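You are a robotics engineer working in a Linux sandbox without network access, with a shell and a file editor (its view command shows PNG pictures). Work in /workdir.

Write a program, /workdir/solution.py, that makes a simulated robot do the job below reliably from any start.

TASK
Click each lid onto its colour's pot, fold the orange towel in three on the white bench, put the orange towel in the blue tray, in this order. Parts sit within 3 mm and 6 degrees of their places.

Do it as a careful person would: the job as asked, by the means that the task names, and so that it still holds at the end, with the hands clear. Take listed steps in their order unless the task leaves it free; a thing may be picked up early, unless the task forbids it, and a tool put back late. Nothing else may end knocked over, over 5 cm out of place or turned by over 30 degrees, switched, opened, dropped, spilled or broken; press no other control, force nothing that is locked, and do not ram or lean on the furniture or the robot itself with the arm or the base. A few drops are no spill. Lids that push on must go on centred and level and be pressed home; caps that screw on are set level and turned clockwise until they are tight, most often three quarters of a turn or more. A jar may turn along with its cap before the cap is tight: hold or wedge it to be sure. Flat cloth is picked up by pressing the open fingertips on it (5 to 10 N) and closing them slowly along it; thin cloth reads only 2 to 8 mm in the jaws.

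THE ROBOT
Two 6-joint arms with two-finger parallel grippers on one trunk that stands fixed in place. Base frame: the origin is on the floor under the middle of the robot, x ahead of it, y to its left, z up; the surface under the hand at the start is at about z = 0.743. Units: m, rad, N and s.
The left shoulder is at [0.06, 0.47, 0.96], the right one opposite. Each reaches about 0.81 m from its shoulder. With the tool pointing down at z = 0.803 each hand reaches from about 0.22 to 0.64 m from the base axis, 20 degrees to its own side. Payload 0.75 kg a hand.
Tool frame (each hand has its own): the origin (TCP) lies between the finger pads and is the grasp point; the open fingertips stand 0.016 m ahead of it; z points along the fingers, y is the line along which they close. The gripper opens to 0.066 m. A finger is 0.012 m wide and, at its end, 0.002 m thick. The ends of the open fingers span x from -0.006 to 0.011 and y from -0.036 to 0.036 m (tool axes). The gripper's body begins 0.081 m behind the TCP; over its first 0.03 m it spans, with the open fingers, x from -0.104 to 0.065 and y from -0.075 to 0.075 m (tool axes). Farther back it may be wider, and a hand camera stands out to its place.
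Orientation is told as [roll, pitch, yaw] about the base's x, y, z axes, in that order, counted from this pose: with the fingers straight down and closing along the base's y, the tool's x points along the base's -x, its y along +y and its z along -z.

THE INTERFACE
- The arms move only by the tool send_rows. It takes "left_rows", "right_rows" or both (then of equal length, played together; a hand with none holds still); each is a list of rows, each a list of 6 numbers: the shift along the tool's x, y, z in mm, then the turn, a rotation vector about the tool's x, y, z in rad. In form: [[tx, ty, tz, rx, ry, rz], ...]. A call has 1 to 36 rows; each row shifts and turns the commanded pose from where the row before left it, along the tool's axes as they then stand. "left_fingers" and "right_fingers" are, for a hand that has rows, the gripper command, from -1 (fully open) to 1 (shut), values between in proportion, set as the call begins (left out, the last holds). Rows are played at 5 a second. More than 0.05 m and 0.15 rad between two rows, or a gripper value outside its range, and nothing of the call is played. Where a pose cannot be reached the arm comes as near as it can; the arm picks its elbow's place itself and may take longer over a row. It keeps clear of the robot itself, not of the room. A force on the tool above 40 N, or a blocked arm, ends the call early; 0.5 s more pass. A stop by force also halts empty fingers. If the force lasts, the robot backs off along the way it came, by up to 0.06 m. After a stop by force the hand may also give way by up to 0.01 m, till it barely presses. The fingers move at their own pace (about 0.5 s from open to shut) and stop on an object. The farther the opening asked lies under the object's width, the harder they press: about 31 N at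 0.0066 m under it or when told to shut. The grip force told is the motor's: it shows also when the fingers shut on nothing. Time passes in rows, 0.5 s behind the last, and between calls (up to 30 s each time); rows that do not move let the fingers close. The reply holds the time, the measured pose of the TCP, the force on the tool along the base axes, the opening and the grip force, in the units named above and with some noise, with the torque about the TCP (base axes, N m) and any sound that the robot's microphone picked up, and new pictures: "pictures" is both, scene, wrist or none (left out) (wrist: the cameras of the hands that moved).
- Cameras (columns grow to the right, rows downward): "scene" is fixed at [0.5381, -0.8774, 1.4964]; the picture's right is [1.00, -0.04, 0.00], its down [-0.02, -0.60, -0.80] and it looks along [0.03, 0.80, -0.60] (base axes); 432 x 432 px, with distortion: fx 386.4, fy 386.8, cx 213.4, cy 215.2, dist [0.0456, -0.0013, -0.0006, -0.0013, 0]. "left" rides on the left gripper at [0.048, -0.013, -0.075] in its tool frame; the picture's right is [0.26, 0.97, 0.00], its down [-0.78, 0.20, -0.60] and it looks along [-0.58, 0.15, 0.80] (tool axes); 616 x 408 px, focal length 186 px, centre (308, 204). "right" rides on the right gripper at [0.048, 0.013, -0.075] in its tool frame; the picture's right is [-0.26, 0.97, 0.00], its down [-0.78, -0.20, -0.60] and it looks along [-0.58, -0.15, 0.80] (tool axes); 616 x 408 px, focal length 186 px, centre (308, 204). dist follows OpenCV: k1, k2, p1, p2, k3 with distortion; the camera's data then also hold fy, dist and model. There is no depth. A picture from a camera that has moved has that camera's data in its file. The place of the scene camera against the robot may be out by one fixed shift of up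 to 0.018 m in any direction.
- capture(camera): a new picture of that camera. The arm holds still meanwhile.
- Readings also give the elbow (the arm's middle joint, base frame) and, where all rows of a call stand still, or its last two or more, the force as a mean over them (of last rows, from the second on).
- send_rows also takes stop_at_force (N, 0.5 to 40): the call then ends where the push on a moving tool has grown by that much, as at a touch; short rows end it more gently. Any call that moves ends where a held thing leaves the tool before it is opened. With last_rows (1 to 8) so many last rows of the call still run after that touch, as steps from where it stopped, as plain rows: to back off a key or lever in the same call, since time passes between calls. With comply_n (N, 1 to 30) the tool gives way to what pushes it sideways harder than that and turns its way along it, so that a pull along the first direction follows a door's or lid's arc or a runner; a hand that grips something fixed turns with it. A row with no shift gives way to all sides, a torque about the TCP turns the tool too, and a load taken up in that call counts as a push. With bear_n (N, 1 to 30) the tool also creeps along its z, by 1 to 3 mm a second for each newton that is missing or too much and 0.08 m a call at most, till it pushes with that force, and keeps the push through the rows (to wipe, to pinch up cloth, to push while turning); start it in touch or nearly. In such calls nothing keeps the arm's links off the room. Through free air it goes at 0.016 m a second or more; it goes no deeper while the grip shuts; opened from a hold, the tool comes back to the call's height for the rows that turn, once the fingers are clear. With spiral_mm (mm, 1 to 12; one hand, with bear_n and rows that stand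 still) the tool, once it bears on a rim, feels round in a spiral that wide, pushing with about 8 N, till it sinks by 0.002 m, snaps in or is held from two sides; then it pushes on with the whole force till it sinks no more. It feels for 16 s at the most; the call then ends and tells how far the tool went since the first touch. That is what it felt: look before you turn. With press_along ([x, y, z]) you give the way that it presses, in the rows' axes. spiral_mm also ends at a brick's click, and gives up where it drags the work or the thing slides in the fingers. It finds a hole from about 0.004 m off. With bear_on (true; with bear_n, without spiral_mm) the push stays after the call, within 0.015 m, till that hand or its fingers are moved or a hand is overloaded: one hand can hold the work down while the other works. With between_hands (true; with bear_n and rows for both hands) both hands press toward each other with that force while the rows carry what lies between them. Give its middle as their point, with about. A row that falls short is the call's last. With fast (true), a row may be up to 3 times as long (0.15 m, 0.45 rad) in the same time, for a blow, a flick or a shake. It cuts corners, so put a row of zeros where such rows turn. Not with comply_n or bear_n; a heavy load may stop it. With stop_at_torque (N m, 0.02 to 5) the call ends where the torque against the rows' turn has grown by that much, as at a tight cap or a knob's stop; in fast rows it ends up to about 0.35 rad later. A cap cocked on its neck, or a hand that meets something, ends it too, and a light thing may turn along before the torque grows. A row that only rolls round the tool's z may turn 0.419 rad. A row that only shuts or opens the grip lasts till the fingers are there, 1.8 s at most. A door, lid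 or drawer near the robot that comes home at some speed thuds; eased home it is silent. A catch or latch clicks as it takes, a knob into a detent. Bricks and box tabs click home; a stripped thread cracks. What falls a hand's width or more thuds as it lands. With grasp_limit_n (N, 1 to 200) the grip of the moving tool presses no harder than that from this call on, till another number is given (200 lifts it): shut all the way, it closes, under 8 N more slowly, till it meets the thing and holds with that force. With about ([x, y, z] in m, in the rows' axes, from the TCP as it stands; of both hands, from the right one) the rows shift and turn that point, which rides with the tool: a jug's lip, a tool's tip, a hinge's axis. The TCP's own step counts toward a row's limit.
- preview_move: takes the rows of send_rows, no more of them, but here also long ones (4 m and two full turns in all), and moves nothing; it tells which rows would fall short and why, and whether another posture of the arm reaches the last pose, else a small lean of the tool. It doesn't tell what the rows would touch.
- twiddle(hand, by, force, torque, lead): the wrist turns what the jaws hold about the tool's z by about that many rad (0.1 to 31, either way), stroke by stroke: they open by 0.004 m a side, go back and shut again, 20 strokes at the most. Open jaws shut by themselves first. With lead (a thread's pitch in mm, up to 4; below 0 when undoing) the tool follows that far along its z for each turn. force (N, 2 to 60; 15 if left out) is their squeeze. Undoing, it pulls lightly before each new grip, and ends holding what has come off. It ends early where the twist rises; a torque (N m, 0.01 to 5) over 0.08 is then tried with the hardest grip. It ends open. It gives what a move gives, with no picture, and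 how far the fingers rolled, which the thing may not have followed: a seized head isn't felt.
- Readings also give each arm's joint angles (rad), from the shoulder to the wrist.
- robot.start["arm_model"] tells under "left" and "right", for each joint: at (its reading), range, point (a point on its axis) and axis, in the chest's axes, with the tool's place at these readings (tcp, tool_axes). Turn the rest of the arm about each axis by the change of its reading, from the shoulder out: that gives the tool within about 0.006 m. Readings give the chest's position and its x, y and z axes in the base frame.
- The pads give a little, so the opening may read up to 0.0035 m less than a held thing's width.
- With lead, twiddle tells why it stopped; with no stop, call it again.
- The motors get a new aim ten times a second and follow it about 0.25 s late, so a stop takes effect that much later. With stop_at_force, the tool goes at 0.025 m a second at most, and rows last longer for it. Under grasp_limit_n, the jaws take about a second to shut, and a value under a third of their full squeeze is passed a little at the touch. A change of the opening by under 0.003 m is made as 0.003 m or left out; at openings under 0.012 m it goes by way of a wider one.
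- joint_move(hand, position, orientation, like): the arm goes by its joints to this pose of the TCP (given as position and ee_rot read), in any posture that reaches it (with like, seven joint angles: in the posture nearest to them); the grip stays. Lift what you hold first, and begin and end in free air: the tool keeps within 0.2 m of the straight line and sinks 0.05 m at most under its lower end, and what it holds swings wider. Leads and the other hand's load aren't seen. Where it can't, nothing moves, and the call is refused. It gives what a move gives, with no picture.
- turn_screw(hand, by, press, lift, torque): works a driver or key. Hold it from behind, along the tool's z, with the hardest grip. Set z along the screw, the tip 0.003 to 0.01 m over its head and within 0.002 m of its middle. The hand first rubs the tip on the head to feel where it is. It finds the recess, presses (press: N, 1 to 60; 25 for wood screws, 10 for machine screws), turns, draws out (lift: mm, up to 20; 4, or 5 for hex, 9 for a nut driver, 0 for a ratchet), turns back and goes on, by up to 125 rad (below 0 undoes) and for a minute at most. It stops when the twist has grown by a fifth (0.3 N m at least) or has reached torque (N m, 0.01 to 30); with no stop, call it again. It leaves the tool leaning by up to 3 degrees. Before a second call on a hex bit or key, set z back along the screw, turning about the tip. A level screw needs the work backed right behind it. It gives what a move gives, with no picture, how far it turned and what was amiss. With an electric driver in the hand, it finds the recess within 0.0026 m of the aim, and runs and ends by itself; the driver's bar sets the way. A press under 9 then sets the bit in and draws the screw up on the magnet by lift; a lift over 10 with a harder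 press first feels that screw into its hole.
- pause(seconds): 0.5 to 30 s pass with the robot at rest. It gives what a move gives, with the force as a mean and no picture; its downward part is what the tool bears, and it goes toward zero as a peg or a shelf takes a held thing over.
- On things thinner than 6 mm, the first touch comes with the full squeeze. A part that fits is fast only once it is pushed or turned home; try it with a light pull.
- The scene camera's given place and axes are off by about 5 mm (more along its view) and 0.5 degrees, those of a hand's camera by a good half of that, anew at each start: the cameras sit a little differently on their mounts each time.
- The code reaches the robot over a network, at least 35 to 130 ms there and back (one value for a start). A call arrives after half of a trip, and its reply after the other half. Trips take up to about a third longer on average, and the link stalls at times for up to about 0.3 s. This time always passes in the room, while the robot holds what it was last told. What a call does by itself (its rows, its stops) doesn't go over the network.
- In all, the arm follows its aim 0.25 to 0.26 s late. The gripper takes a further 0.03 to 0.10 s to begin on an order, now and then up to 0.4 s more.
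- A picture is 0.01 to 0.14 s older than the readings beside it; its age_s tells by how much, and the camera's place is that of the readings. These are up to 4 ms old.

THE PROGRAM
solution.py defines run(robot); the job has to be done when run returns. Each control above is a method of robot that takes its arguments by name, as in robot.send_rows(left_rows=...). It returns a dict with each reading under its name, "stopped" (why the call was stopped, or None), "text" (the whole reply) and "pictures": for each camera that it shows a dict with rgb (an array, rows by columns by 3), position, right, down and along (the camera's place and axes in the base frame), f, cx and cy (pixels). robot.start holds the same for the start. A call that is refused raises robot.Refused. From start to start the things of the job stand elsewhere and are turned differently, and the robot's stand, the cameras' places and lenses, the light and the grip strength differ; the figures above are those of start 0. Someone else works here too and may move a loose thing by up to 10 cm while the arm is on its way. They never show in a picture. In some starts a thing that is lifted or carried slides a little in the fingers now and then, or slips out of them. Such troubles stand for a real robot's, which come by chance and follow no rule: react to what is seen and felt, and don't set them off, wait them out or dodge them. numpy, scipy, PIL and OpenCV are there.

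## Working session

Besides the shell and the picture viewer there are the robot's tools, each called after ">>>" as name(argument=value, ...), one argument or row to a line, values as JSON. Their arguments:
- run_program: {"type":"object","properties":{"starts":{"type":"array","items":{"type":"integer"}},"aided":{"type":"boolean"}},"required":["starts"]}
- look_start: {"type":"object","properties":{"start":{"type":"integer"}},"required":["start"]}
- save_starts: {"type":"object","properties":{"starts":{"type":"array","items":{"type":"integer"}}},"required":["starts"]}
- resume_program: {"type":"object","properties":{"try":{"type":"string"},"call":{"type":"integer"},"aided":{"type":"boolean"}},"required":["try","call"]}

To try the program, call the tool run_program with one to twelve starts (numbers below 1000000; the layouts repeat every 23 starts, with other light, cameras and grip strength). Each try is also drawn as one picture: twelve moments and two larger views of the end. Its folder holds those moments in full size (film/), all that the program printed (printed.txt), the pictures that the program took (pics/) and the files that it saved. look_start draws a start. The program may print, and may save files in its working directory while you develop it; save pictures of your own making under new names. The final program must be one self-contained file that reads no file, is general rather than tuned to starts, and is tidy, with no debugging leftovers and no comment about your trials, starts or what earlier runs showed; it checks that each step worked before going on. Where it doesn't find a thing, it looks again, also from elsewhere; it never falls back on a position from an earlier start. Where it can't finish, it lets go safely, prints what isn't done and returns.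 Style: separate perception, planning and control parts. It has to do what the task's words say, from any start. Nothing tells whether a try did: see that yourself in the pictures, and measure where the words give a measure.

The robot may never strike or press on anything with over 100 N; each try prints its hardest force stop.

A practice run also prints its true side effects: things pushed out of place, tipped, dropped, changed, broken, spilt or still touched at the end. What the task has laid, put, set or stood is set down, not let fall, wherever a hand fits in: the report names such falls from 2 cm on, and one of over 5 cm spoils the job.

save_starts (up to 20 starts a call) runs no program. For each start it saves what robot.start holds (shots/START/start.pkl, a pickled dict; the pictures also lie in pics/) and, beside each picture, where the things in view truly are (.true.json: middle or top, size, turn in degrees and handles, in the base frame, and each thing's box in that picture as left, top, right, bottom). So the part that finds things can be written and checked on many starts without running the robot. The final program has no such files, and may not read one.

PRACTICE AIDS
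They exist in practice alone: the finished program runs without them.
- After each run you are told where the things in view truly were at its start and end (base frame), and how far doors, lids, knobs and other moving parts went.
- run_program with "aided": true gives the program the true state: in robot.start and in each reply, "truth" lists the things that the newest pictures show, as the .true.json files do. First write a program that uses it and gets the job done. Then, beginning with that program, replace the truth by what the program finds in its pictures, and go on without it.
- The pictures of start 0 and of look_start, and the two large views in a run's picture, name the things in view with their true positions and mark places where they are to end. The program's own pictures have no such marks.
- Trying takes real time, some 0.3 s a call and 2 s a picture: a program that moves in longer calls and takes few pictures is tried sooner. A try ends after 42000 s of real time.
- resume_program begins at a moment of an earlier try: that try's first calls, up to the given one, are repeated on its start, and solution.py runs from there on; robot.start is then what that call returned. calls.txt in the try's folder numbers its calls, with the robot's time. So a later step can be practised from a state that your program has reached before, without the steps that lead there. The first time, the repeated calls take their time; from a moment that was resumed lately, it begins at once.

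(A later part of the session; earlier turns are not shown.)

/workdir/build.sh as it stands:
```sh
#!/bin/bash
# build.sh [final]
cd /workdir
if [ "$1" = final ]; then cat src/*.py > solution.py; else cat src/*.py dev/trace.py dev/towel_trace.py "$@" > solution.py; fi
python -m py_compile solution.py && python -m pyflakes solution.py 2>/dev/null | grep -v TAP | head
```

```bash
cd /workdir && cat src/75_hands.py src/90_run.py; cat dev/trace.py dev/towel_trace.py
```

```text
# ======================================================================================
# Control: the towel
# ======================================================================================

class ClothHands:
    """Pinches cloth off the bench, carries it and lets go of it, with one hand or with both."""

    PRESS, SPEED = 8.0, 0.14

    def __init__(self, rig):
        self.rig, self.misses = rig, 0

    def perform(self, move):
        """False if the pinch missed."""
        if self.pinch(move):
            self.carry(move)
        return not self.misses

    def pinch(self, move, thickness=0.0):
        """True if each hand has taken hold of cloth of at least this thickness."""
        rig, tools = self.rig, {arm: poses[0] for arm, poses in move.paths.items()}
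        rig.park(*rig.arms)
        self.misses += 1
        if not rig.travel({arm: tool.raised(0.025) for arm, tool in tools.items()}, opening=move.width):
            return False
        tools = {arm: self.line_up(arm, tool, move.pulls[arm]) for arm, tool in tools.items()}
        if self.touch_down(tools):
            rig.grip(tools, 0.0)
        for arm in tools:
            arm.push = np.zeros(3)
        rig.move({arm: [tool.raised(0.025)] for arm, tool in tools.items()})
        if all(arm.holds_cloth and arm.opening > thickness for arm in tools):
            self.misses = 0
        else:
            self.let_go({arm: [tool.raised(0.025), tool.raised(0.08)] for arm, tool in tools.items()})
        return not self.misses

    def line_up(self, arm, tool, pull):
        """The pose for a pinch at a hem, corrected by a look from just above it; it bites deeper after a miss."""
        if not pull.at_hem:
            return tool
        inward = direction(pull.line)
        hem = at_height(pull.point - PINCH_INSET * inward, self.rig.survey.bench_z + 0.003)
        deeper = hem_offset(self.rig.hand_picture(arm), hem, inward) + 0.002 * min(self.misses - 1, 2)
        return tool.shifted(deeper * at_height(inward, 0))

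    def touch_down(self, tools):
        """Lets the hands sink under a light push till they rest on something; it is firmer after a miss."""
        for arm in tools:
            arm.push = -UP * (self.PRESS + 3 * min(self.misses - 1, 2))
        heights = {arm: 0.017 for arm in tools}
        for _ in range(6):
            if not self.rig.move({arm: [tool.raised(heights[arm] - 0.0006)] for arm, tool in tools.items()}, free=False):
                return False
            before, heights = heights, {arm: max(arm.pose.position[2] - tool.position[2], -0.01) for arm, tool in tools.items()}
            if all(before[arm] - heights[arm] < 0.0015 and before[arm] < 0.017 for arm in tools):
                break
        return True

    def advance(self, move, count):
        """Carries the cloth through the first stops of its way; gives the rest of the move."""
        self.rig.move({arm: poses[1:count + 1] for arm, poses in move.paths.items()}, speed=self.SPEED, free=False)
        return ClothMove(move.pulls, {arm: poses[count - 1:] for arm, poses in move.paths.items()})

    def carry(self, move):
        """Sets the cloth down at the end of its way, also if one of two hands loses it."""
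        ways = {arm: poses[1:-2] for arm, poses in move.paths.items()}
        for first in (0, -2):
            if not any(arm.holds_cloth for arm in ways):
                break
            if self.rig.move({arm: poses[first:] for arm, poses in ways.items()}, speed=self.SPEED, free=False):
                return self.let_go({arm: poses[-2:] for arm, poses in move.paths.items()})
        self.let_go({arm: [arm.pose, arm.pose.raised(0.03)] for arm in ways})

    def let_go(self, ways):
        self.rig.move({arm: poses[:1] for arm, poses in ways.items()}, speed=0.07, opening=FULL_OPENING, free=False)
        self.rig.move({arm: poses[1:] for arm, poses in ways.items()}, speed=0.08)


class TrayMover:
    """Slides the tray aside where it takes up the part of the bench that both arms reach, and back again."""

    def __init__(self, lookout):
        self.lookout, self.rig, self.survey = lookout, lookout.rig, lookout.survey
        self.moved = np.zeros(3)

    @property
    def displaced(self):
        return abs(self.moved @ self.survey.pose("tray").axes[:, 1]) > 0.015

    def slide(self, aside):
        """Pushes the tray sideways by so much, with the open fingers against the middle of a long wall."""
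        tray = self.lookout.check_tray()
        way = np.sign(aside) * tray.axes[:, 1]
        wall = tray.position - TRAY_HALF[1] * way + UP * TRAY_HEIGHT / 2
        arm = self.rig.nearer(wall)
        first, last = plan_push(self.survey, arm.kinematics, [wall - 0.025 * way, wall + (abs(aside) - 0.002) * way])
        self.rig.park(*self.rig.arms)
        self.rig.travel({arm: first.raised(0.05)}, opening=FULL_OPENING)
        self.rig.go(arm, first, last, speed=0.05, free=False)
        self.rig.go(arm, arm.pose.shifted(-0.012 * way), arm.pose.shifted(0.05 * UP - 0.02 * way))
        self.moved = self.moved + self.lookout.check_tray().position - tray.position

    def slide_back(self):
        for _ in range(3):
            if self.displaced:
                self.slide(-self.moved @ self.survey.pose("tray").axes[:, 1])


class TowelJob:
    """Shakes the towel out, folds it like a letter and lays it in the tray; it looks after every move."""

    MOVES, FEASIBLE, SLACK = 120, 2.5, 0.02

    def __init__(self, lookout):
        self.lookout, self.rig, self.survey = lookout, lookout.rig, lookout.survey
        self.hands, self.arms = ClothHands(self.rig), (self.rig.right, self.rig.left)
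        self.shoulders = np.array([arm.kinematics.shoulder[:2] for arm in self.arms])
        self.folds, self.redone = 0, collections.Counter()
        self.released, self.span_to_beat, self.shifts = None, 0.0, 0

    def run(self):
        tray = TrayMover(self.lookout)
        aside = plan_tray_shift(self.survey, self.shoulders)
        if aside:
            tray.slide(aside)
        try:
            self.fold_and_stow()
        finally:
            tray.slide_back()
        if aside:
            self.fold_and_stow()

    def fold_and_stow(self):
        for _ in range(self.MOVES):
            towel = self.lookout.find_towel(0.003 + 0.004 * self.folds)
            sheet = self.check_folds(towel)
            if not sheet:
                self.spread(towel)
            elif self.folds == 1:
                self.fold(towel, sheet)
            elif towel.lies_in(self.survey.pose("tray")):
                return
            else:
                self.stow(sheet)
        raise Unfinished("the towel could not be laid in the tray" if self.folds == 2 else "the towel could not be folded")

    def check_folds(self, towel):
        """The towel's rectangle if the folds made so far are neat; otherwise the folding begins anew."""
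        if self.folds:
            stage = (self.folds, towel.touches(self.survey.pose("tray")))
            slack = self.SLACK + 0.002 * min(self.redone[stage], 4)
            sheet = towel.folded_sheet(self.folds, self.survey.pose("bench").axes[:2, 0], slack)
            if sheet:
                return sheet
            self.redone[stage] += 1
            self.folds, self.span_to_beat = 0, 0.0
        return None

    def plan(self, pulls):
        """One pull goes to either arm; of two, the one that ends farther right goes to the right arm."""
        if len(pulls) == 1:
            return cheapest(plan_pulls(self.survey, {arm: pulls[0]}) for arm in self.arms)
        return plan_pulls(self.survey, dict(zip(self.arms, sorted(pulls, key=lambda pull: pull.way[-1][1]))))

    def spread(self, towel):
        """One move toward a flat towel. Drawn out by one corner it shows the opposite one, drawn out by those two
        it shows its hems, and drawn out by a hem it lies flat."""
        hems = [hold for hold in towel.hems(0.5 if self.released is None else 0.68) if hold.span > self.span_to_beat]
        tips = towel.tips(towel.centre if self.released is None else self.released)[self.hands.misses // 4:]
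        for holds in (hems, towel.diagonals(), tips) if self.hands.misses < 3 else (tips,):
            hold, move, folds = self.plan_lay(holds)
            if move:
                if self.hands.perform(move):
                    self.folds, self.shifts = folds, 0
                    self.released = np.mean([arm.tip[:2] for arm in move.paths], axis=0)
                    self.span_to_beat = min(hold.span + 0.015, TOWEL_WIDTH - 2 * CORNER_INSET - 0.025) if holds is hems else 0.0
                return
            if holds and self.shifts < 2:
                return self.shift(towel, holds[0].points)
        self.shift(towel, towel.centre[None])

    def plan_lay(self, holds):
        """The first hold that can be laid out, the move and the number of folds that it makes."""
        bench = self.survey.pose("bench")
        choices = [(hold, (0,), sag, 1) for hold in holds if hold.clean and hold.inward[0] @ bench.axes[:2, 0] > 0 for sag in SAGS[:2]]
        for hold in holds:
            choices += [(hold, (1, 3), SAGS[0], 0)] * (len(hold.points) == 1)
            choices += [(hold, (0,), sag, 0) for sag in SAGS if sag[0] < 0.7 * hold.drop]
        for hold, quarters, sag, folds in choices:
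            if quarters == (0,):
                site = plan_site(self.survey, self.shoulders, TOWEL_LENGTH * 2 / 3, max(hold.span + 2 * CORNER_INSET, TOWEL_WIDTH))
                run_up = BENCH_HALF[0] + bench.local(at_height(site.centre, 0))[0] - site.length / 2 + OVERHANG
            else:
                site, run_up = plan_site(self.survey, self.shoulders, 0.15, hold.drop + 0.02), 0.04
            cost, move = cheapest(self.plan(laying_pulls(hold, site.turned(quarter), run_up, sense, sag, folds))
                                  for quarter in quarters for sense in (1, -1)[:len(hold.points)])
            if cost < self.FEASIBLE:
                return hold, move, folds
        return None, None, 0

    def shift(self, towel, wanted):
        """Slides the towel, or lifts it out of the tray, so that the wanted points of it come within easy reach."""
        shift = plan_shift(self.survey, self.shoulders, towel, wanted)
        height = 0.3 if towel.touches(self.survey.pose("tray")) else 0.02
        best = towel.centre + 0.04 * unit(shift)
        points = [towel.inmost(best + offset[:2]) for offset in [np.zeros(2), *circle(0.08, 6)[0]]]
        plans = [self.plan([shifting_pull(point, point + shift + 0.015 * unit(shift), height)]) for point in points]
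        self.hands.perform(cheapest((cost + 5 * distance(point, best), move) for point, (cost, move) in zip(points, plans))[1])
        self.shifts += 1

    def fold(self, towel, sheet):
        cost, move = self.plan(folding_pulls(towel, sheet))
        if cost > self.FEASIBLE or self.hands.misses > 2:
            self.folds = 0
        elif self.hands.perform(move):
            self.folds = 2

    def stow(self, sheet):
        """Lays the folded towel in the tray, with one more look at the tray when the towel hangs above it."""
        tray = self.lookout.check_tray()
        move = cheapest(self.plan([stowing_pull(sheet, end, tray, sense)]) for end in (-1, 1) for sense in (-1, 1))[1]
        if self.hands.pinch(move, 0.0 if self.hands.misses > 1 else SEVERAL_LAYERS):
            move = self.hands.advance(move, STOPS_TO_TRAY)
            self.lookout.sight_tray(self.lookout.look())
            moved = span(tray, self.survey.pose("tray")) > 0.015
            self.hands.carry(move.following(tray, self.survey.pose("tray")) if moved else move)


# ======================================================================================
# The job
# ======================================================================================

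def run(robot):
    rig = Rig(robot)
    lookout = Lookout(rig)
    steps = [("click each lid onto its pot", LidJob), ("fold the towel in three and put it in the tray", TowelJob)]
    try:
        lookout.begin()
        while steps:
            steps[0][1](lookout).run()
            steps.pop(0)
    except (Unfinished, robot.Refused) as trouble:
        print(f"Not done: {'; '.join(name for name, _ in steps)} ({trouble}).")
    if rig.has_moved:
        rig.park(*rig.arms)
# ---- development only ----
import pickle
np.set_printoptions(suppress=True,precision=4,linewidth=200)
class Tap:
    "records calls; TAP.say writes to log.txt"
    def __init__(s,robot):
        s.r=robot; s.start=robot.start; s.Refused=robot.Refused; s.last=robot.start; s.n=0; s.f=open('log.txt','w'); s.data=[]; s.t=0; s.pk=open('data.pkl','wb')
        globals()['TAP']=s
    def __getattr__(s,k):
        def call(**kw):
            r=getattr(s.r,k)(**kw); s.n+=1; s.last=r; s.t=r.get('time',s.t)
            if r['stopped']: s.say('STOPPED',r['stopped'])
            for l in r['text'].split('\n'):
                if not l.startswith(('left_','right_','time','chest','left joints','right joints','taken','stopped','stops so far')): s.say('TEXT',l[:200])
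            return r
        return call
    def say(s,*a): print('#%d %.0fs'%(s.n,s.t),*a,file=s.f,flush=True)
    def keep(s,**kw): pickle.dump(dict(kw,n=s.n),s.pk); s.pk.flush()
    def T(s,n):
        o={}
        for t in s.last.get('truth',[]):
            if t['name']==n:o.update(t)
        return o
def picdata(P): return dict(rgb=P.rgb.astype(np.uint8),position=P.position,right=P.axes[:,0],down=P.axes[:,1],along=P.axes[:,2],f=P.focal[0],fy=P.focal[1],cx=P.centre[0]+.5,cy=P.centre[1]+.5,dist=P.dist,white=P.white,hidden=np.packbits(P.hidden>0))
_hp=Rig.hand_picture;_sp=Rig.scene_picture
def hp(s,arm):
    P=_hp(s,arm); TAP.keep(kind='pic',cam=arm.name,pic=picdata(P),joints=arm.joints,pose=tuple(arm.pose),opening=arm.opening,truth=TAP.last.get('truth')); return P
def sp(s):
    P=_sp(s); TAP.keep(kind='pic',cam='scene',pic=picdata(P),truth=TAP.last.get('truth')); return P
Rig.hand_picture=hp;Rig.scene_picture=sp
def brief(x):
    if isinstance(x,Fit): return 'Fit%s %s %s'%(x.position.round(4),np.degrees(turn_vector(x.axes)).round(1),x.support)
    if isinstance(x,Pose): return 'Pose%s'%x.position.round(3)
    if isinstance(x,Arm): return x.name
    if isinstance(x,Picture): return 'pic:'+str(x.camera)
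    if isinstance(x,np.ndarray): return str(x.round(3).tolist()) if x.size<13 else 'arr%s'%(x.shape,)
    if isinstance(x,(float,np.floating)): return '%.3f'%x
    if isinstance(x,(list,tuple)): return '('+', '.join(map(brief,x[:8]))+')'
    if isinstance(x,dict): return '{'+', '.join(brief(k)+':'+brief(v) for k,v in x.items())+'}'
    if hasattr(x,'__dataclass_fields__'): return type(x).__name__+brief(list(vars(x).values()))
    return str(x)[:40]
def spy(owner,*names,pre=True):
    for n in names:
        f=globals()[n] if owner is None else getattr(owner,n)
        def g(*a,_f=f,_n=n,**k):
            if pre: TAP.say('>',_n,*[brief(x) for x in a[(owner is not None):]])
            r=_f(*a,**k)
            if r is not None or not pre: TAP.say('<',_n,brief(r))
            return r
        if owner is None: globals()[n]=g
        else: setattr(owner,n,g)
import os
START=int(os.getcwd().split('start')[-1].split('_')[0]) if 'start' in os.getcwd() else 0
def _plain(v):
    if isinstance(v,Picture): return ('Picture',{k:x for k,x in vars(v).items() if k!='mounting'})
    return ('Pose',v.position,v.axes) if isinstance(v,Pose) else v
def _rich(v):
    if isinstance(v,tuple) and v[0]=='Pose': return Pose(*v[1:])
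    if isinstance(v,tuple) and v[0]=='Picture':
        p=Picture.__new__(Picture);vars(p).update(v[1]);return p
    return v
def checkpoint(rig,tag):
    st=dict(survey=vars(rig.survey),white=rig.scene_white,arms=[{k:_plain(v) for k,v in vars(a).items() if k!='kinematics'} for a in rig.arms],start={k:v for k,v in TAP.start.items() if k!='pictures'})
    pickle.dump(st,open('state%d.pkl'%TAP.n,'wb'));TAP.say('CHECKPOINT',tag)
def restore(robot,path):
    st=pickle.load(open(path,'rb'));robot.start=st['start'];robot.n=int(path.split('state')[-1][:-4]);rig=Rig(robot);vars(rig.survey).update(st['survey']);rig.scene_white=st['white']
    for a,d in zip(rig.arms,st['arms']): vars(a).update({k:_rich(v) for k,v in d.items()})
    return rig
OP={'op':'start','par':{}}
_init=TowelJob.__init__
def _i(s,*a): _init(s,*a);globals()['JOB']=s
TowelJob.__init__=_i
_find=Lookout.find_towel
def find(lo,h):
    t=_find(lo,h);s=JOB;T=TAP.T('orange towel');z=s.survey.bench_z;u=s.survey.pose('bench').axes[:2,0];sh=t.sheet(u)
    if s.folds==2 and sh.length>sh.width: sh=t.sheet(across(u))
    C=np.array(T['own_corners']) if T else np.zeros((0,3))
    loc=np.c_[(C[:,:2]-sh.centre)@np.c_[sh.along,across(sh.along)],C[:,2]-z]
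    TAP.say('SEE',OP['op'],OP['par'],'folds',s.folds,'%dx%d r%d'%(sh.length*1000,sh.width*1000,t.raggedness(sh)*1000),'whole',t.whole,T.get('lies_open'),'top',T and round((T['top_z']-z)*1000),str((loc*1000).round().astype(int).tolist()).replace(' ',''))
    TAP.keep(kind='towel',cam='',op=OP['op'],par=dict(OP['par']),folds=s.folds,colour=(np.clip(t.view.colour*200,0,255)).astype(np.uint8),low=t.view.low,cell=t.view.cell,outline=t.outline,centre=t.centre,sheet=vars(sh),rag=t.raggedness(sh),C=C,loc=loc,T=T,z=z,u=u,tray=s.survey['tray'].copy(),bench=s.survey['bench'].copy())
    OP.update(op='none',par={});return t
Lookout.find_towel=find
_pinch=ClothHands.pinch
def pinch(s,m,*a):
    TAP.keep(kind='pinch',cam='',tools=[tuple(p[0]) for p in m.paths.values()],width=m.width)
    ok=_pinch(s,m,*a);OP['par']['held']=[round(a.opening*1000,1) for a in m.paths] if ok else 0
    OP['par']['tilt']=[round(np.degrees(np.arccos(min(1,-p[0].axes[2,2])))) for p in m.paths.values()];TAP.say('PINCH',ok,[(a.name[0],a.opening,round(np.degrees(np.arccos(min(1,-p[0].axes[2,2]))))) for a,p in m.paths.items()]);return ok
ClothHands.pinch=pinch
_lg=ClothHands.let_go
def let_go(s,w):
    OP['par'].setdefault('op',[a.opening*1000 for a in w]);OP['par']['z']=[round((a.tip[2]-s.rig.survey.bench_z)*1000) for a in w];TAP.say('LETGO',[(a.name[0],a.opening,round((a.tip[2]-s.rig.survey.bench_z)*1000),a.force.round().tolist()) for a in w]);return _lg(s,w)
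ClothHands.let_go=let_go
spy(LidJob,'draw_block_near','push_block_back','put_back','cap','press','find_block');spy(LidJob,'grasp','hook',pre=False);spy(Rig,'recover');spy(TrayMover,'slide');spy(ClothHands,'advance',pre=False);spy(ClothMove,'following');spy(Lookout,'sight_tray',pre=False)
RNG=np.random.default_rng(START);VARY={}
for _n in('spread','shift','fold','stow'):
    def _g(s,*a,_f=getattr(TowelJob,_n),_n=_n):
        OP['op']=_n
        for k,v in VARY.get(_n,{}).items(): globals()[k]=OP['par'][k]=float(RNG.choice(v))
        return _f(s,*a)
    setattr(TowelJob,_n,_g)
_pl=TowelJob.plan_lay
def plan_lay(s,holds):
    r=_pl(s,holds)
    if holds:
        h=holds[0];k='cone' if len(h.points)==1 else 'diag' if h.span>.3 else 'LAY' if r[2] else 'hem';TAP.say('PLAN',k,len(holds),bool(r[1]),h.points.round(3).tolist(),round(h.span,3))
        if r[1]: OP['op']=k
    return r
TowelJob.plan_lay=plan_lay
_run=run
def run(robot):
    _run(Tap(robot));TAP.say('END')
_ho=hem_offset
def hem_offset(P,p,i):
    r=_ho(P,p,i);OP['par'].setdefault('off',[]).append(round(r*1000,1));TAP.keep(kind='hem',cam='',point=p,inward=i,off=r);return r
_td=ClothHands.touch_down
def td(s,tools):
    r=_td(s,tools);OP['par']['td']=[(t.local(a.tip)-FINGERTIP).__mul__(1000).round().astype(int).tolist() for a,t in tools.items()]
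    if 'off' in OP['par'] and 'x' in VARY:
        for a in tools: s.rig.hand_picture(a);TAP.keep(kind='down',cam='',tip=a.tip)
    return r
ClothHands.touch_down=td
```

```bash
cd /workdir && ./build.sh final && python -m pyflakes solution.py; awk 'length>130{print FILENAME": "FNR": "length}' src/*.py; ./build.sh
```

```text
src/43_towel.py: 101: 132
src/57_cloth_planning.py: 209: 137
src/75_hands.py: 186: 135
src/75_hands.py: 192: 131
python3.13: No module named pyflakes
```

>>> run_program(
  starts=[300,301],
)

```text
start 300: the program ran to its end; ended at 665 s after 339 calls; force stops 0; side effects: none; picture: runs/034_start300/film.png
truly, at the start (base frame, m): paint pot block middle [0.583, 0.497, 0.758], turned 120.0 degrees; purple pot lid middle [0.535, 0.299, 0.739], turned -33.0 degrees; green pot lid middle [0.413, 0.479, 0.739], turned 127.0 degrees; yellow pot lid middle [0.374, 0.105, 0.739], turned 80.0 degrees; red pot lid middle [0.375, 0.264, 0.739], turned 160.0 degrees; blue pot lid middle [0.318, 0.378, 0.739], turned 107.0 degrees; orange towel middle [0.507, 0.032, 0.751], its own corners [[0.406, 0.058, 0.732], [0.479, 0.111, 0.759], [0.579, 0.072, 0.732], [0.485, -0.117, 0.733]], 25% lying open; white bench top [0.602, 0.08, 0.731], turned -88.0 degrees; blue tray top [0.494, -0.294, 0.735], turned -88.0 degrees; blue tray middle [0.494, -0.294, 0.749], turned -88.0 degrees
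truly, at the end (base frame, m): paint pot block middle [0.59, 0.496, 0.758], turned 121.0 degrees; purple pot lid middle [0.571, 0.421, 0.78], turned -14.0 degrees; green pot lid middle [0.514, 0.515, 0.78], turned 133.0 degrees; yellow pot lid middle [0.665, 0.477, 0.78], turned 130.0 degrees; red pot lid middle [0.609, 0.572, 0.78], turned -156.0 degrees; blue pot lid middle [0.59, 0.496, 0.78], turned 130.0 degrees; orange towel middle [0.488, -0.299, 0.743], its own corners [[0.628, -0.337, 0.751], [0.35, -0.335, 0.738], [0.337, -0.239, 0.742], [0.618, -0.239, 0.757]], 32% lying open; white bench top [0.602, 0.08, 0.731], turned -88.0 degrees; blue tray top [0.494, -0.294, 0.735], turned -88.0 degrees; blue tray middle [0.494, -0.294, 0.749], turned -88.0 degrees

start 301: the program ran to its end; ended at 624 s after 318 calls; force stops 0; side effects: none; picture: runs/034_start301/film.png
truly, at the start (base frame, m): paint pot block middle [0.54, 0.274, 0.775], turned -91.0 degrees; purple pot lid middle [0.508, 0.126, 0.756], turned -103.0 degrees; green pot lid middle [0.362, 0.265, 0.756], turned 30.0 degrees; yellow pot lid middle [0.417, 0.475, 0.756], turned 159.0 degrees; red pot lid middle [0.33, 0.155, 0.756], turned 84.0 degrees; blue pot lid middle [0.35, 0.382, 0.756], turned 164.0 degrees; orange towel middle [0.487, -0.022, 0.765], its own corners [[0.399, 0.019, 0.748], [0.537, 0.068, 0.748], [0.558, 0.0, 0.748], [0.423, -0.143, 0.749]], 27% lying open; white bench top [0.572, 0.022, 0.748], turned -94.0 degrees; blue tray top [0.426, -0.339, 0.752], turned -94.0 degrees; blue tray middle [0.426, -0.339, 0.765], turned -94.0 degrees
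truly, at the end (base frame, m): paint pot block middle [0.544, 0.273, 0.775], turned -92.0 degrees; purple pot lid middle [0.6, 0.326, 0.797], turned -80.0 degrees; green pot lid middle [0.597, 0.216, 0.797], turned 38.0 degrees; yellow pot lid middle [0.491, 0.329, 0.798], turned 139.0 degrees; red pot lid middle [0.487, 0.22, 0.797], turned 101.0 degrees; blue pot lid middle [0.544, 0.273, 0.797], turned 172.0 degrees; orange towel middle [0.424, -0.347, 0.76], its own corners [[0.281, -0.277, 0.757], [0.55, -0.288, 0.752], [0.557, -0.397, 0.755], [0.311, -0.401, 0.755]], 33% lying open; white bench top [0.572, 0.022, 0.748], turned -94.0 degrees; blue tray top [0.426, -0.339, 0.752], turned -94.0 degrees; blue tray middle [0.426, -0.339, 0.765], turned -94.0 degrees
```

View /workdir/runs/034_start300/film.png

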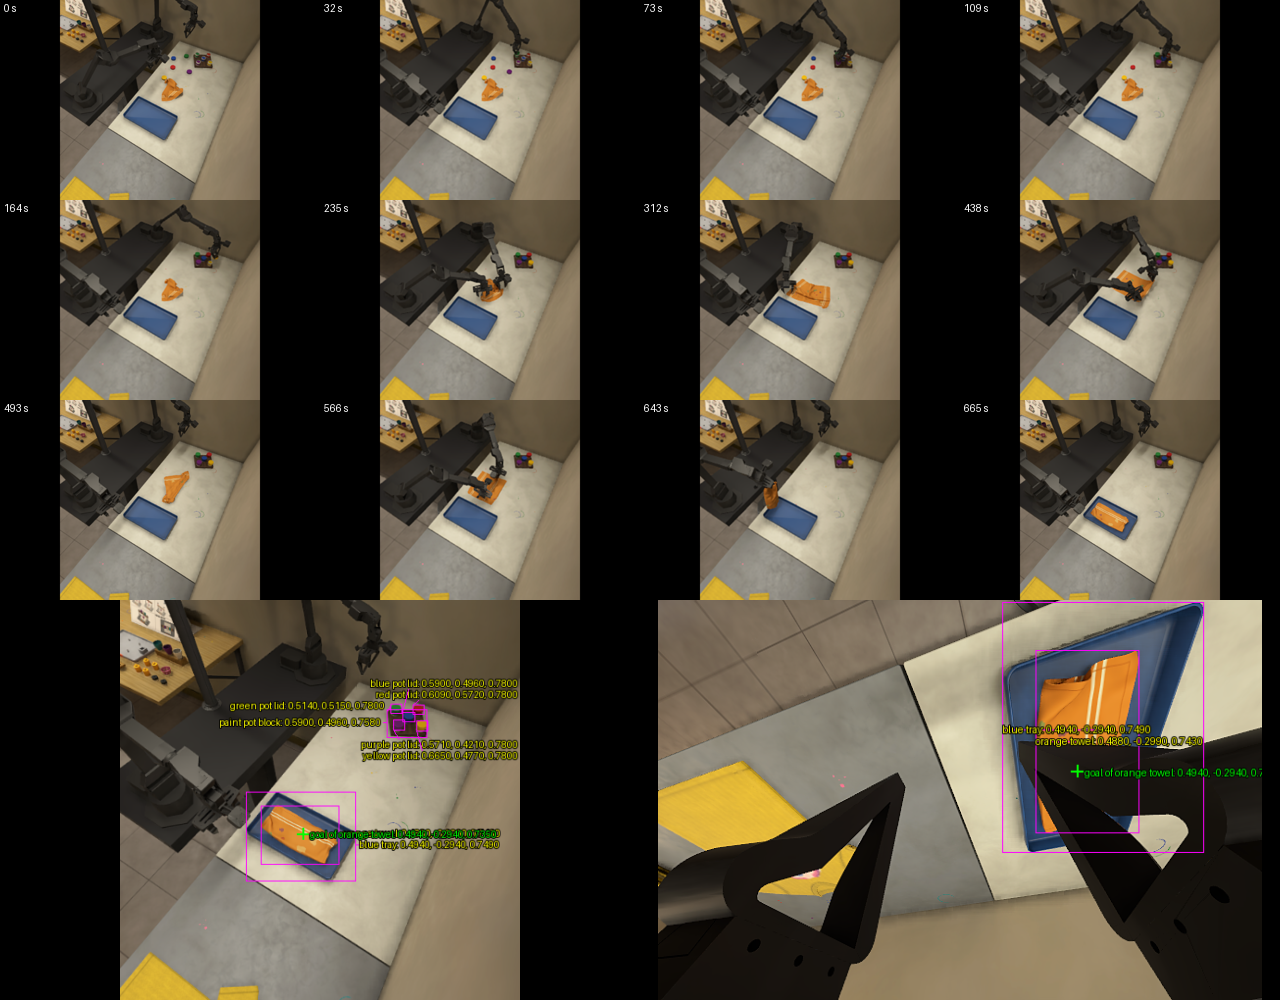

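View /workdir/runs/034_start301/film.png

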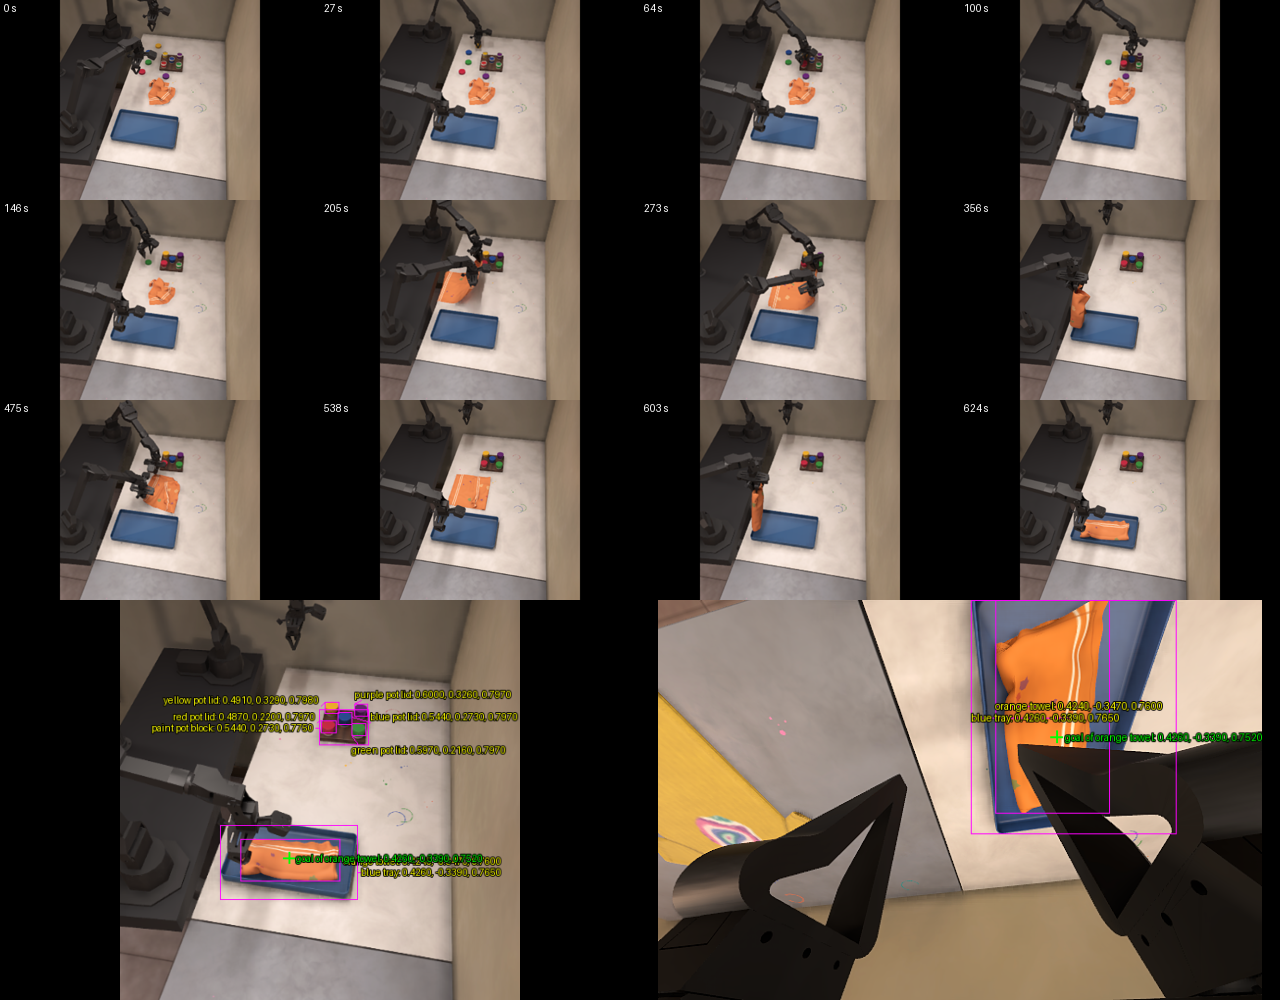

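```bash
cd /workdir && grep -h SEE runs/034_start30*/log.txt | cut -c1-330; cat dev/tw.py; ls runs/034_start300 runs/034_start300/film
```

```text
#158 198s SEE start {} folds 0 102x201 r70 whole True None top {} []
#171 224s SEE hem {'td': [[-2, -1, -2], [-1, -1, -4]], 'op': [2.2, 0.0], 'z': [25, 25], 'held': 0, 'tilt': [0, 30]} folds 0 142x208 r43 whole True None top {} []
#185 268s SEE hem {'td': [[0, 2, -1], [-1, -1, -7]], 'held': [3.2, 2.8], 'tilt': [0, 24], 'op': [3.0, 2.4], 'z': [23, 25]} folds 0 376x243 r24 whole True None top {} []
#198 300s SEE shift {'td': [[0, 1, -4]], 'held': [2.6], 'tilt': [24], 'op': [2.6], 'z': [28]} folds 0 356x226 r43 whole True None top {} []
#212 338s SEE cone {'td': [[1, 1, -4]], 'held': [2.4], 'tilt': [24], 'op': [2.2], 'z': [25]} folds 0 72x385 r118 whole True None top {} []
#226 375s SEE shift {'td': [[3, 3, -3]], 'held': [2.2], 'tilt': [0], 'op': [2.2], 'z': [26]} folds 0 177x260 r82 whole True None top {} []
#241 413s SEE hem {'td': [[-2, 1, -3], [0, 1, -3]], 'held': [2.8, 2.0], 'tilt': [18, 12], 'op': [2.8, 1.8], 'z': [28, 22]} folds 0 354x234 r32 whole True None top {} []
#256 452s SEE hem {'td': [[0, 2, -2], [0, -3, -2]], 'held': [1.2, 2.0], 'tilt': [0, 0], 'op': [1.2, 2.0], 'z': [19, 22]} folds 0 328x251 r30 whole True None top {} []
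#272 497s SEE diag {'td': [[-5, 2, -5], [0, -3, -2]], 'held': [2.8, 1.8], 'tilt': [42, 0], 'op': [2.8, 1.8], 'z': [22, 22]} folds 0 98x322 r81 whole True None top {} []
#287 540s SEE hem {'td': [[-3, -2, -3], [3, -1, -1]], 'held': [2.4, 2.0], 'tilt': [30, 0], 'op': [2.2, 1.8], 'z': [18, 24]} folds 0 307x288 r25 whole True None top {} []
#304 578s SEE LAY {'off': [-4.0, -2.5], 'td': [[1, 0, -3], [1, -2, -2]], 'held': [2.0, 2.2], 'tilt': [12, 0], 'op': [2.0, 2.2], 'z': [15, 14]} folds 1 249x284 r16 whole True None top {} []
#320 614s SEE fold {'off': [-0.5, -2.0], 'td': [[0, 1, -2], [1, -1, -3]], 'held': [1.8, 1.8], 'tilt': [0, 12], 'op': [1.8, 1.8], 'z': [16, 14]} folds 2 127x291 r13 whole True None top {} []
#338 661s SEE stow {'td': [[-2, 0, -5]], 'held': [4.2], 'tilt': [24], 'op': [4.0], 'z': [22]} folds 2 129x292 r17 whole True None top {} []
#137 181s SEE start {} folds 0 176x210 r53 whole True None top {} []
#152 219s SEE hem {'td': [[0, -2, -2], [-3, 1, -4]], 'held': [2.3, 2.3], 'tilt': [0, 42], 'op': [2.3, 2.2], 'z': [22, 22]} folds 0 380x292 r58 whole True None top {} []
#167 248s SEE LAY {'off': [-1.5, -0.5], 'td': [[3, 1, -1], [3, -3, -4]], 'op': [2.4, 0.0], 'z': [25, 26], 'held': 0, 'tilt': [0, 12]} folds 0 375x292 r15 whole True None top {} []
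#184 289s SEE LAY {'off': [0.5, -0.5], 'td': [[1, -1, -4], [3, 0, -2]], 'held': [3.0, 2.0], 'tilt': [30, 0], 'op': [3.0, 1.9], 'z': [16, 12]} folds 1 253x289 r15 whole True None top {} []
#201 325s SEE fold {'off': [-3.0, -0.5], 'td': [[3, 2, -2], [3, -2, -4]], 'held': [7.7, 2.3], 'tilt': [0, 12], 'op': [7.6, 2.4], 'z': [16, 14]} folds 2 123x289 r6 whole True None top {} []
#218 373s SEE stow {'td': [[4, -2, -3]], 'held': [2.9], 'tilt': [0], 'op': [2.7], 'z': [21]} folds 2 147x287 r29 whole True None top {} []
#232 409s SEE shift {'td': [[4, -1, -8]], 'held': [3.3], 'tilt': [0], 'op': [3.2], 'z': [26]} folds 0 128x203 r39 whole True None top {} []
#247 454s SEE hem {'td': [[2, 1, -7], [-2, 1, -5]], 'held': [2.6, 2.4], 'tilt': [12, 30], 'op': [2.7, 2.4], 'z': [25, 26]} folds 0 255x290 r45 whole True None top {} []
#264 498s SEE LAY {'off': [-3.5, -2.0], 'td': [[4, 2, -4], [2, -2, -2]], 'held': [2.0, 1.6], 'tilt': [12, 0], 'op': [2.0, 1.5], 'z': [14, 13]} folds 1 269x286 r23 whole True None top {} []
#282 542s SEE LAY {'off': [-2.5, -0.5], 'td': [[3, 4, -2], [3, 0, -4]], 'held': [1.5, 2.2], 'tilt': [0, 12], 'op': [1.5, 2.1], 'z': [15, 15]} folds 1 255x290 r16 whole True None top {} []
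#299 575s SEE fold {'off': [-4.0, -1.0], 'td': [[4, 1, -1], [1, -1, -3]], 'held': [1.8, 1.9], 'tilt': [0, 12], 'op': [1.8, 1.9], 'z': [13, 15]} folds 2 125x288 r18 whole True None top {} []
#317 620s SEE stow {'td': [[4, -1, -3]], 'held': [4.0], 'tilt': [0], 'op': [3.9], 'z': [20]} folds 2 128x281 r13 whole True None top {} []
"tw.py run cell cols [starts]: top views of every towel look"
from lib import *
run,size,cols=sys.argv[1],int(sys.argv[2]),int(sys.argv[3]);ims=[];sel=[a for a in sys.argv[4:] if a.isdigit()];ops=[a for a in sys.argv[4:] if not a.isdigit()]
for d in sorted(glob.glob('../runs/%s_start*'%run),key=lambda d:int(d.split('start')[1].split('_')[0])):
    s=d.split('start')[1].split('_')[0]
    if sel and s not in sel: continue
    for e in load(d):
        if e['n']<int(os.environ.get('FROM',0)) or e['n']>int(os.environ.get('TO',9999)) or e['kind']=='pinch' and not ims: continue
        if e['kind']=='towel':
            half=.25 if not ops else .17;k=size/2/half;c=e['centre'];g=(np.stack(np.meshgrid(*[np.arange(size)]*2),-1)/k+c-half-e['low'])/e['cell']
            im=np.ascontiguousarray(sample(e['colour'],g)[...,::-1]);px=lambda p:tuple(((np.asarray(p)[:2]-c+half)*k).round().astype(int).tolist())
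            for p in e['C']: cv2.circle(im,px(p),1,(255,0,0),-1)
            cv2.rectangle(im,(0,0),(size,11),(0,0,0),-1);sh=e['sheet']
            cv2.putText(im,'%s#%d %s %dx%d r%d'%(s,e['n'],e['op'][:2]+str(e['par'].get('RELEASE_MODE',''))[:1],sh['length']*1000,sh['width']*1000,e['rag']*1000),(1,9),0,.33,(0,255,255) if e['op']=='start' else (255,255,255))
            if not ops or e['op'] in ops: ims.append(im)
        if e['kind']=='pinch' and not ops:
            for t in e['tools']: cv2.line(im,*[px(Pose(*t).place(FINGERTIP+[0,y*e['width']/2,0])) for y in(-1,1)],(0,150,0))
sheet_of(ims,cols)
runs/034_start300:
calls.txt
data.pkl
film
film.png
log.txt
pics
printed.txt
solution.py

runs/034_start300/film:
00_0s.png
01_32s.png
02_73s.png
03_109s.png
04_164s.png
05_235s.png
06_312s.png
07_438s.png
08_493s.png
09_566s.png
10_643s.png
11_665s.png
```

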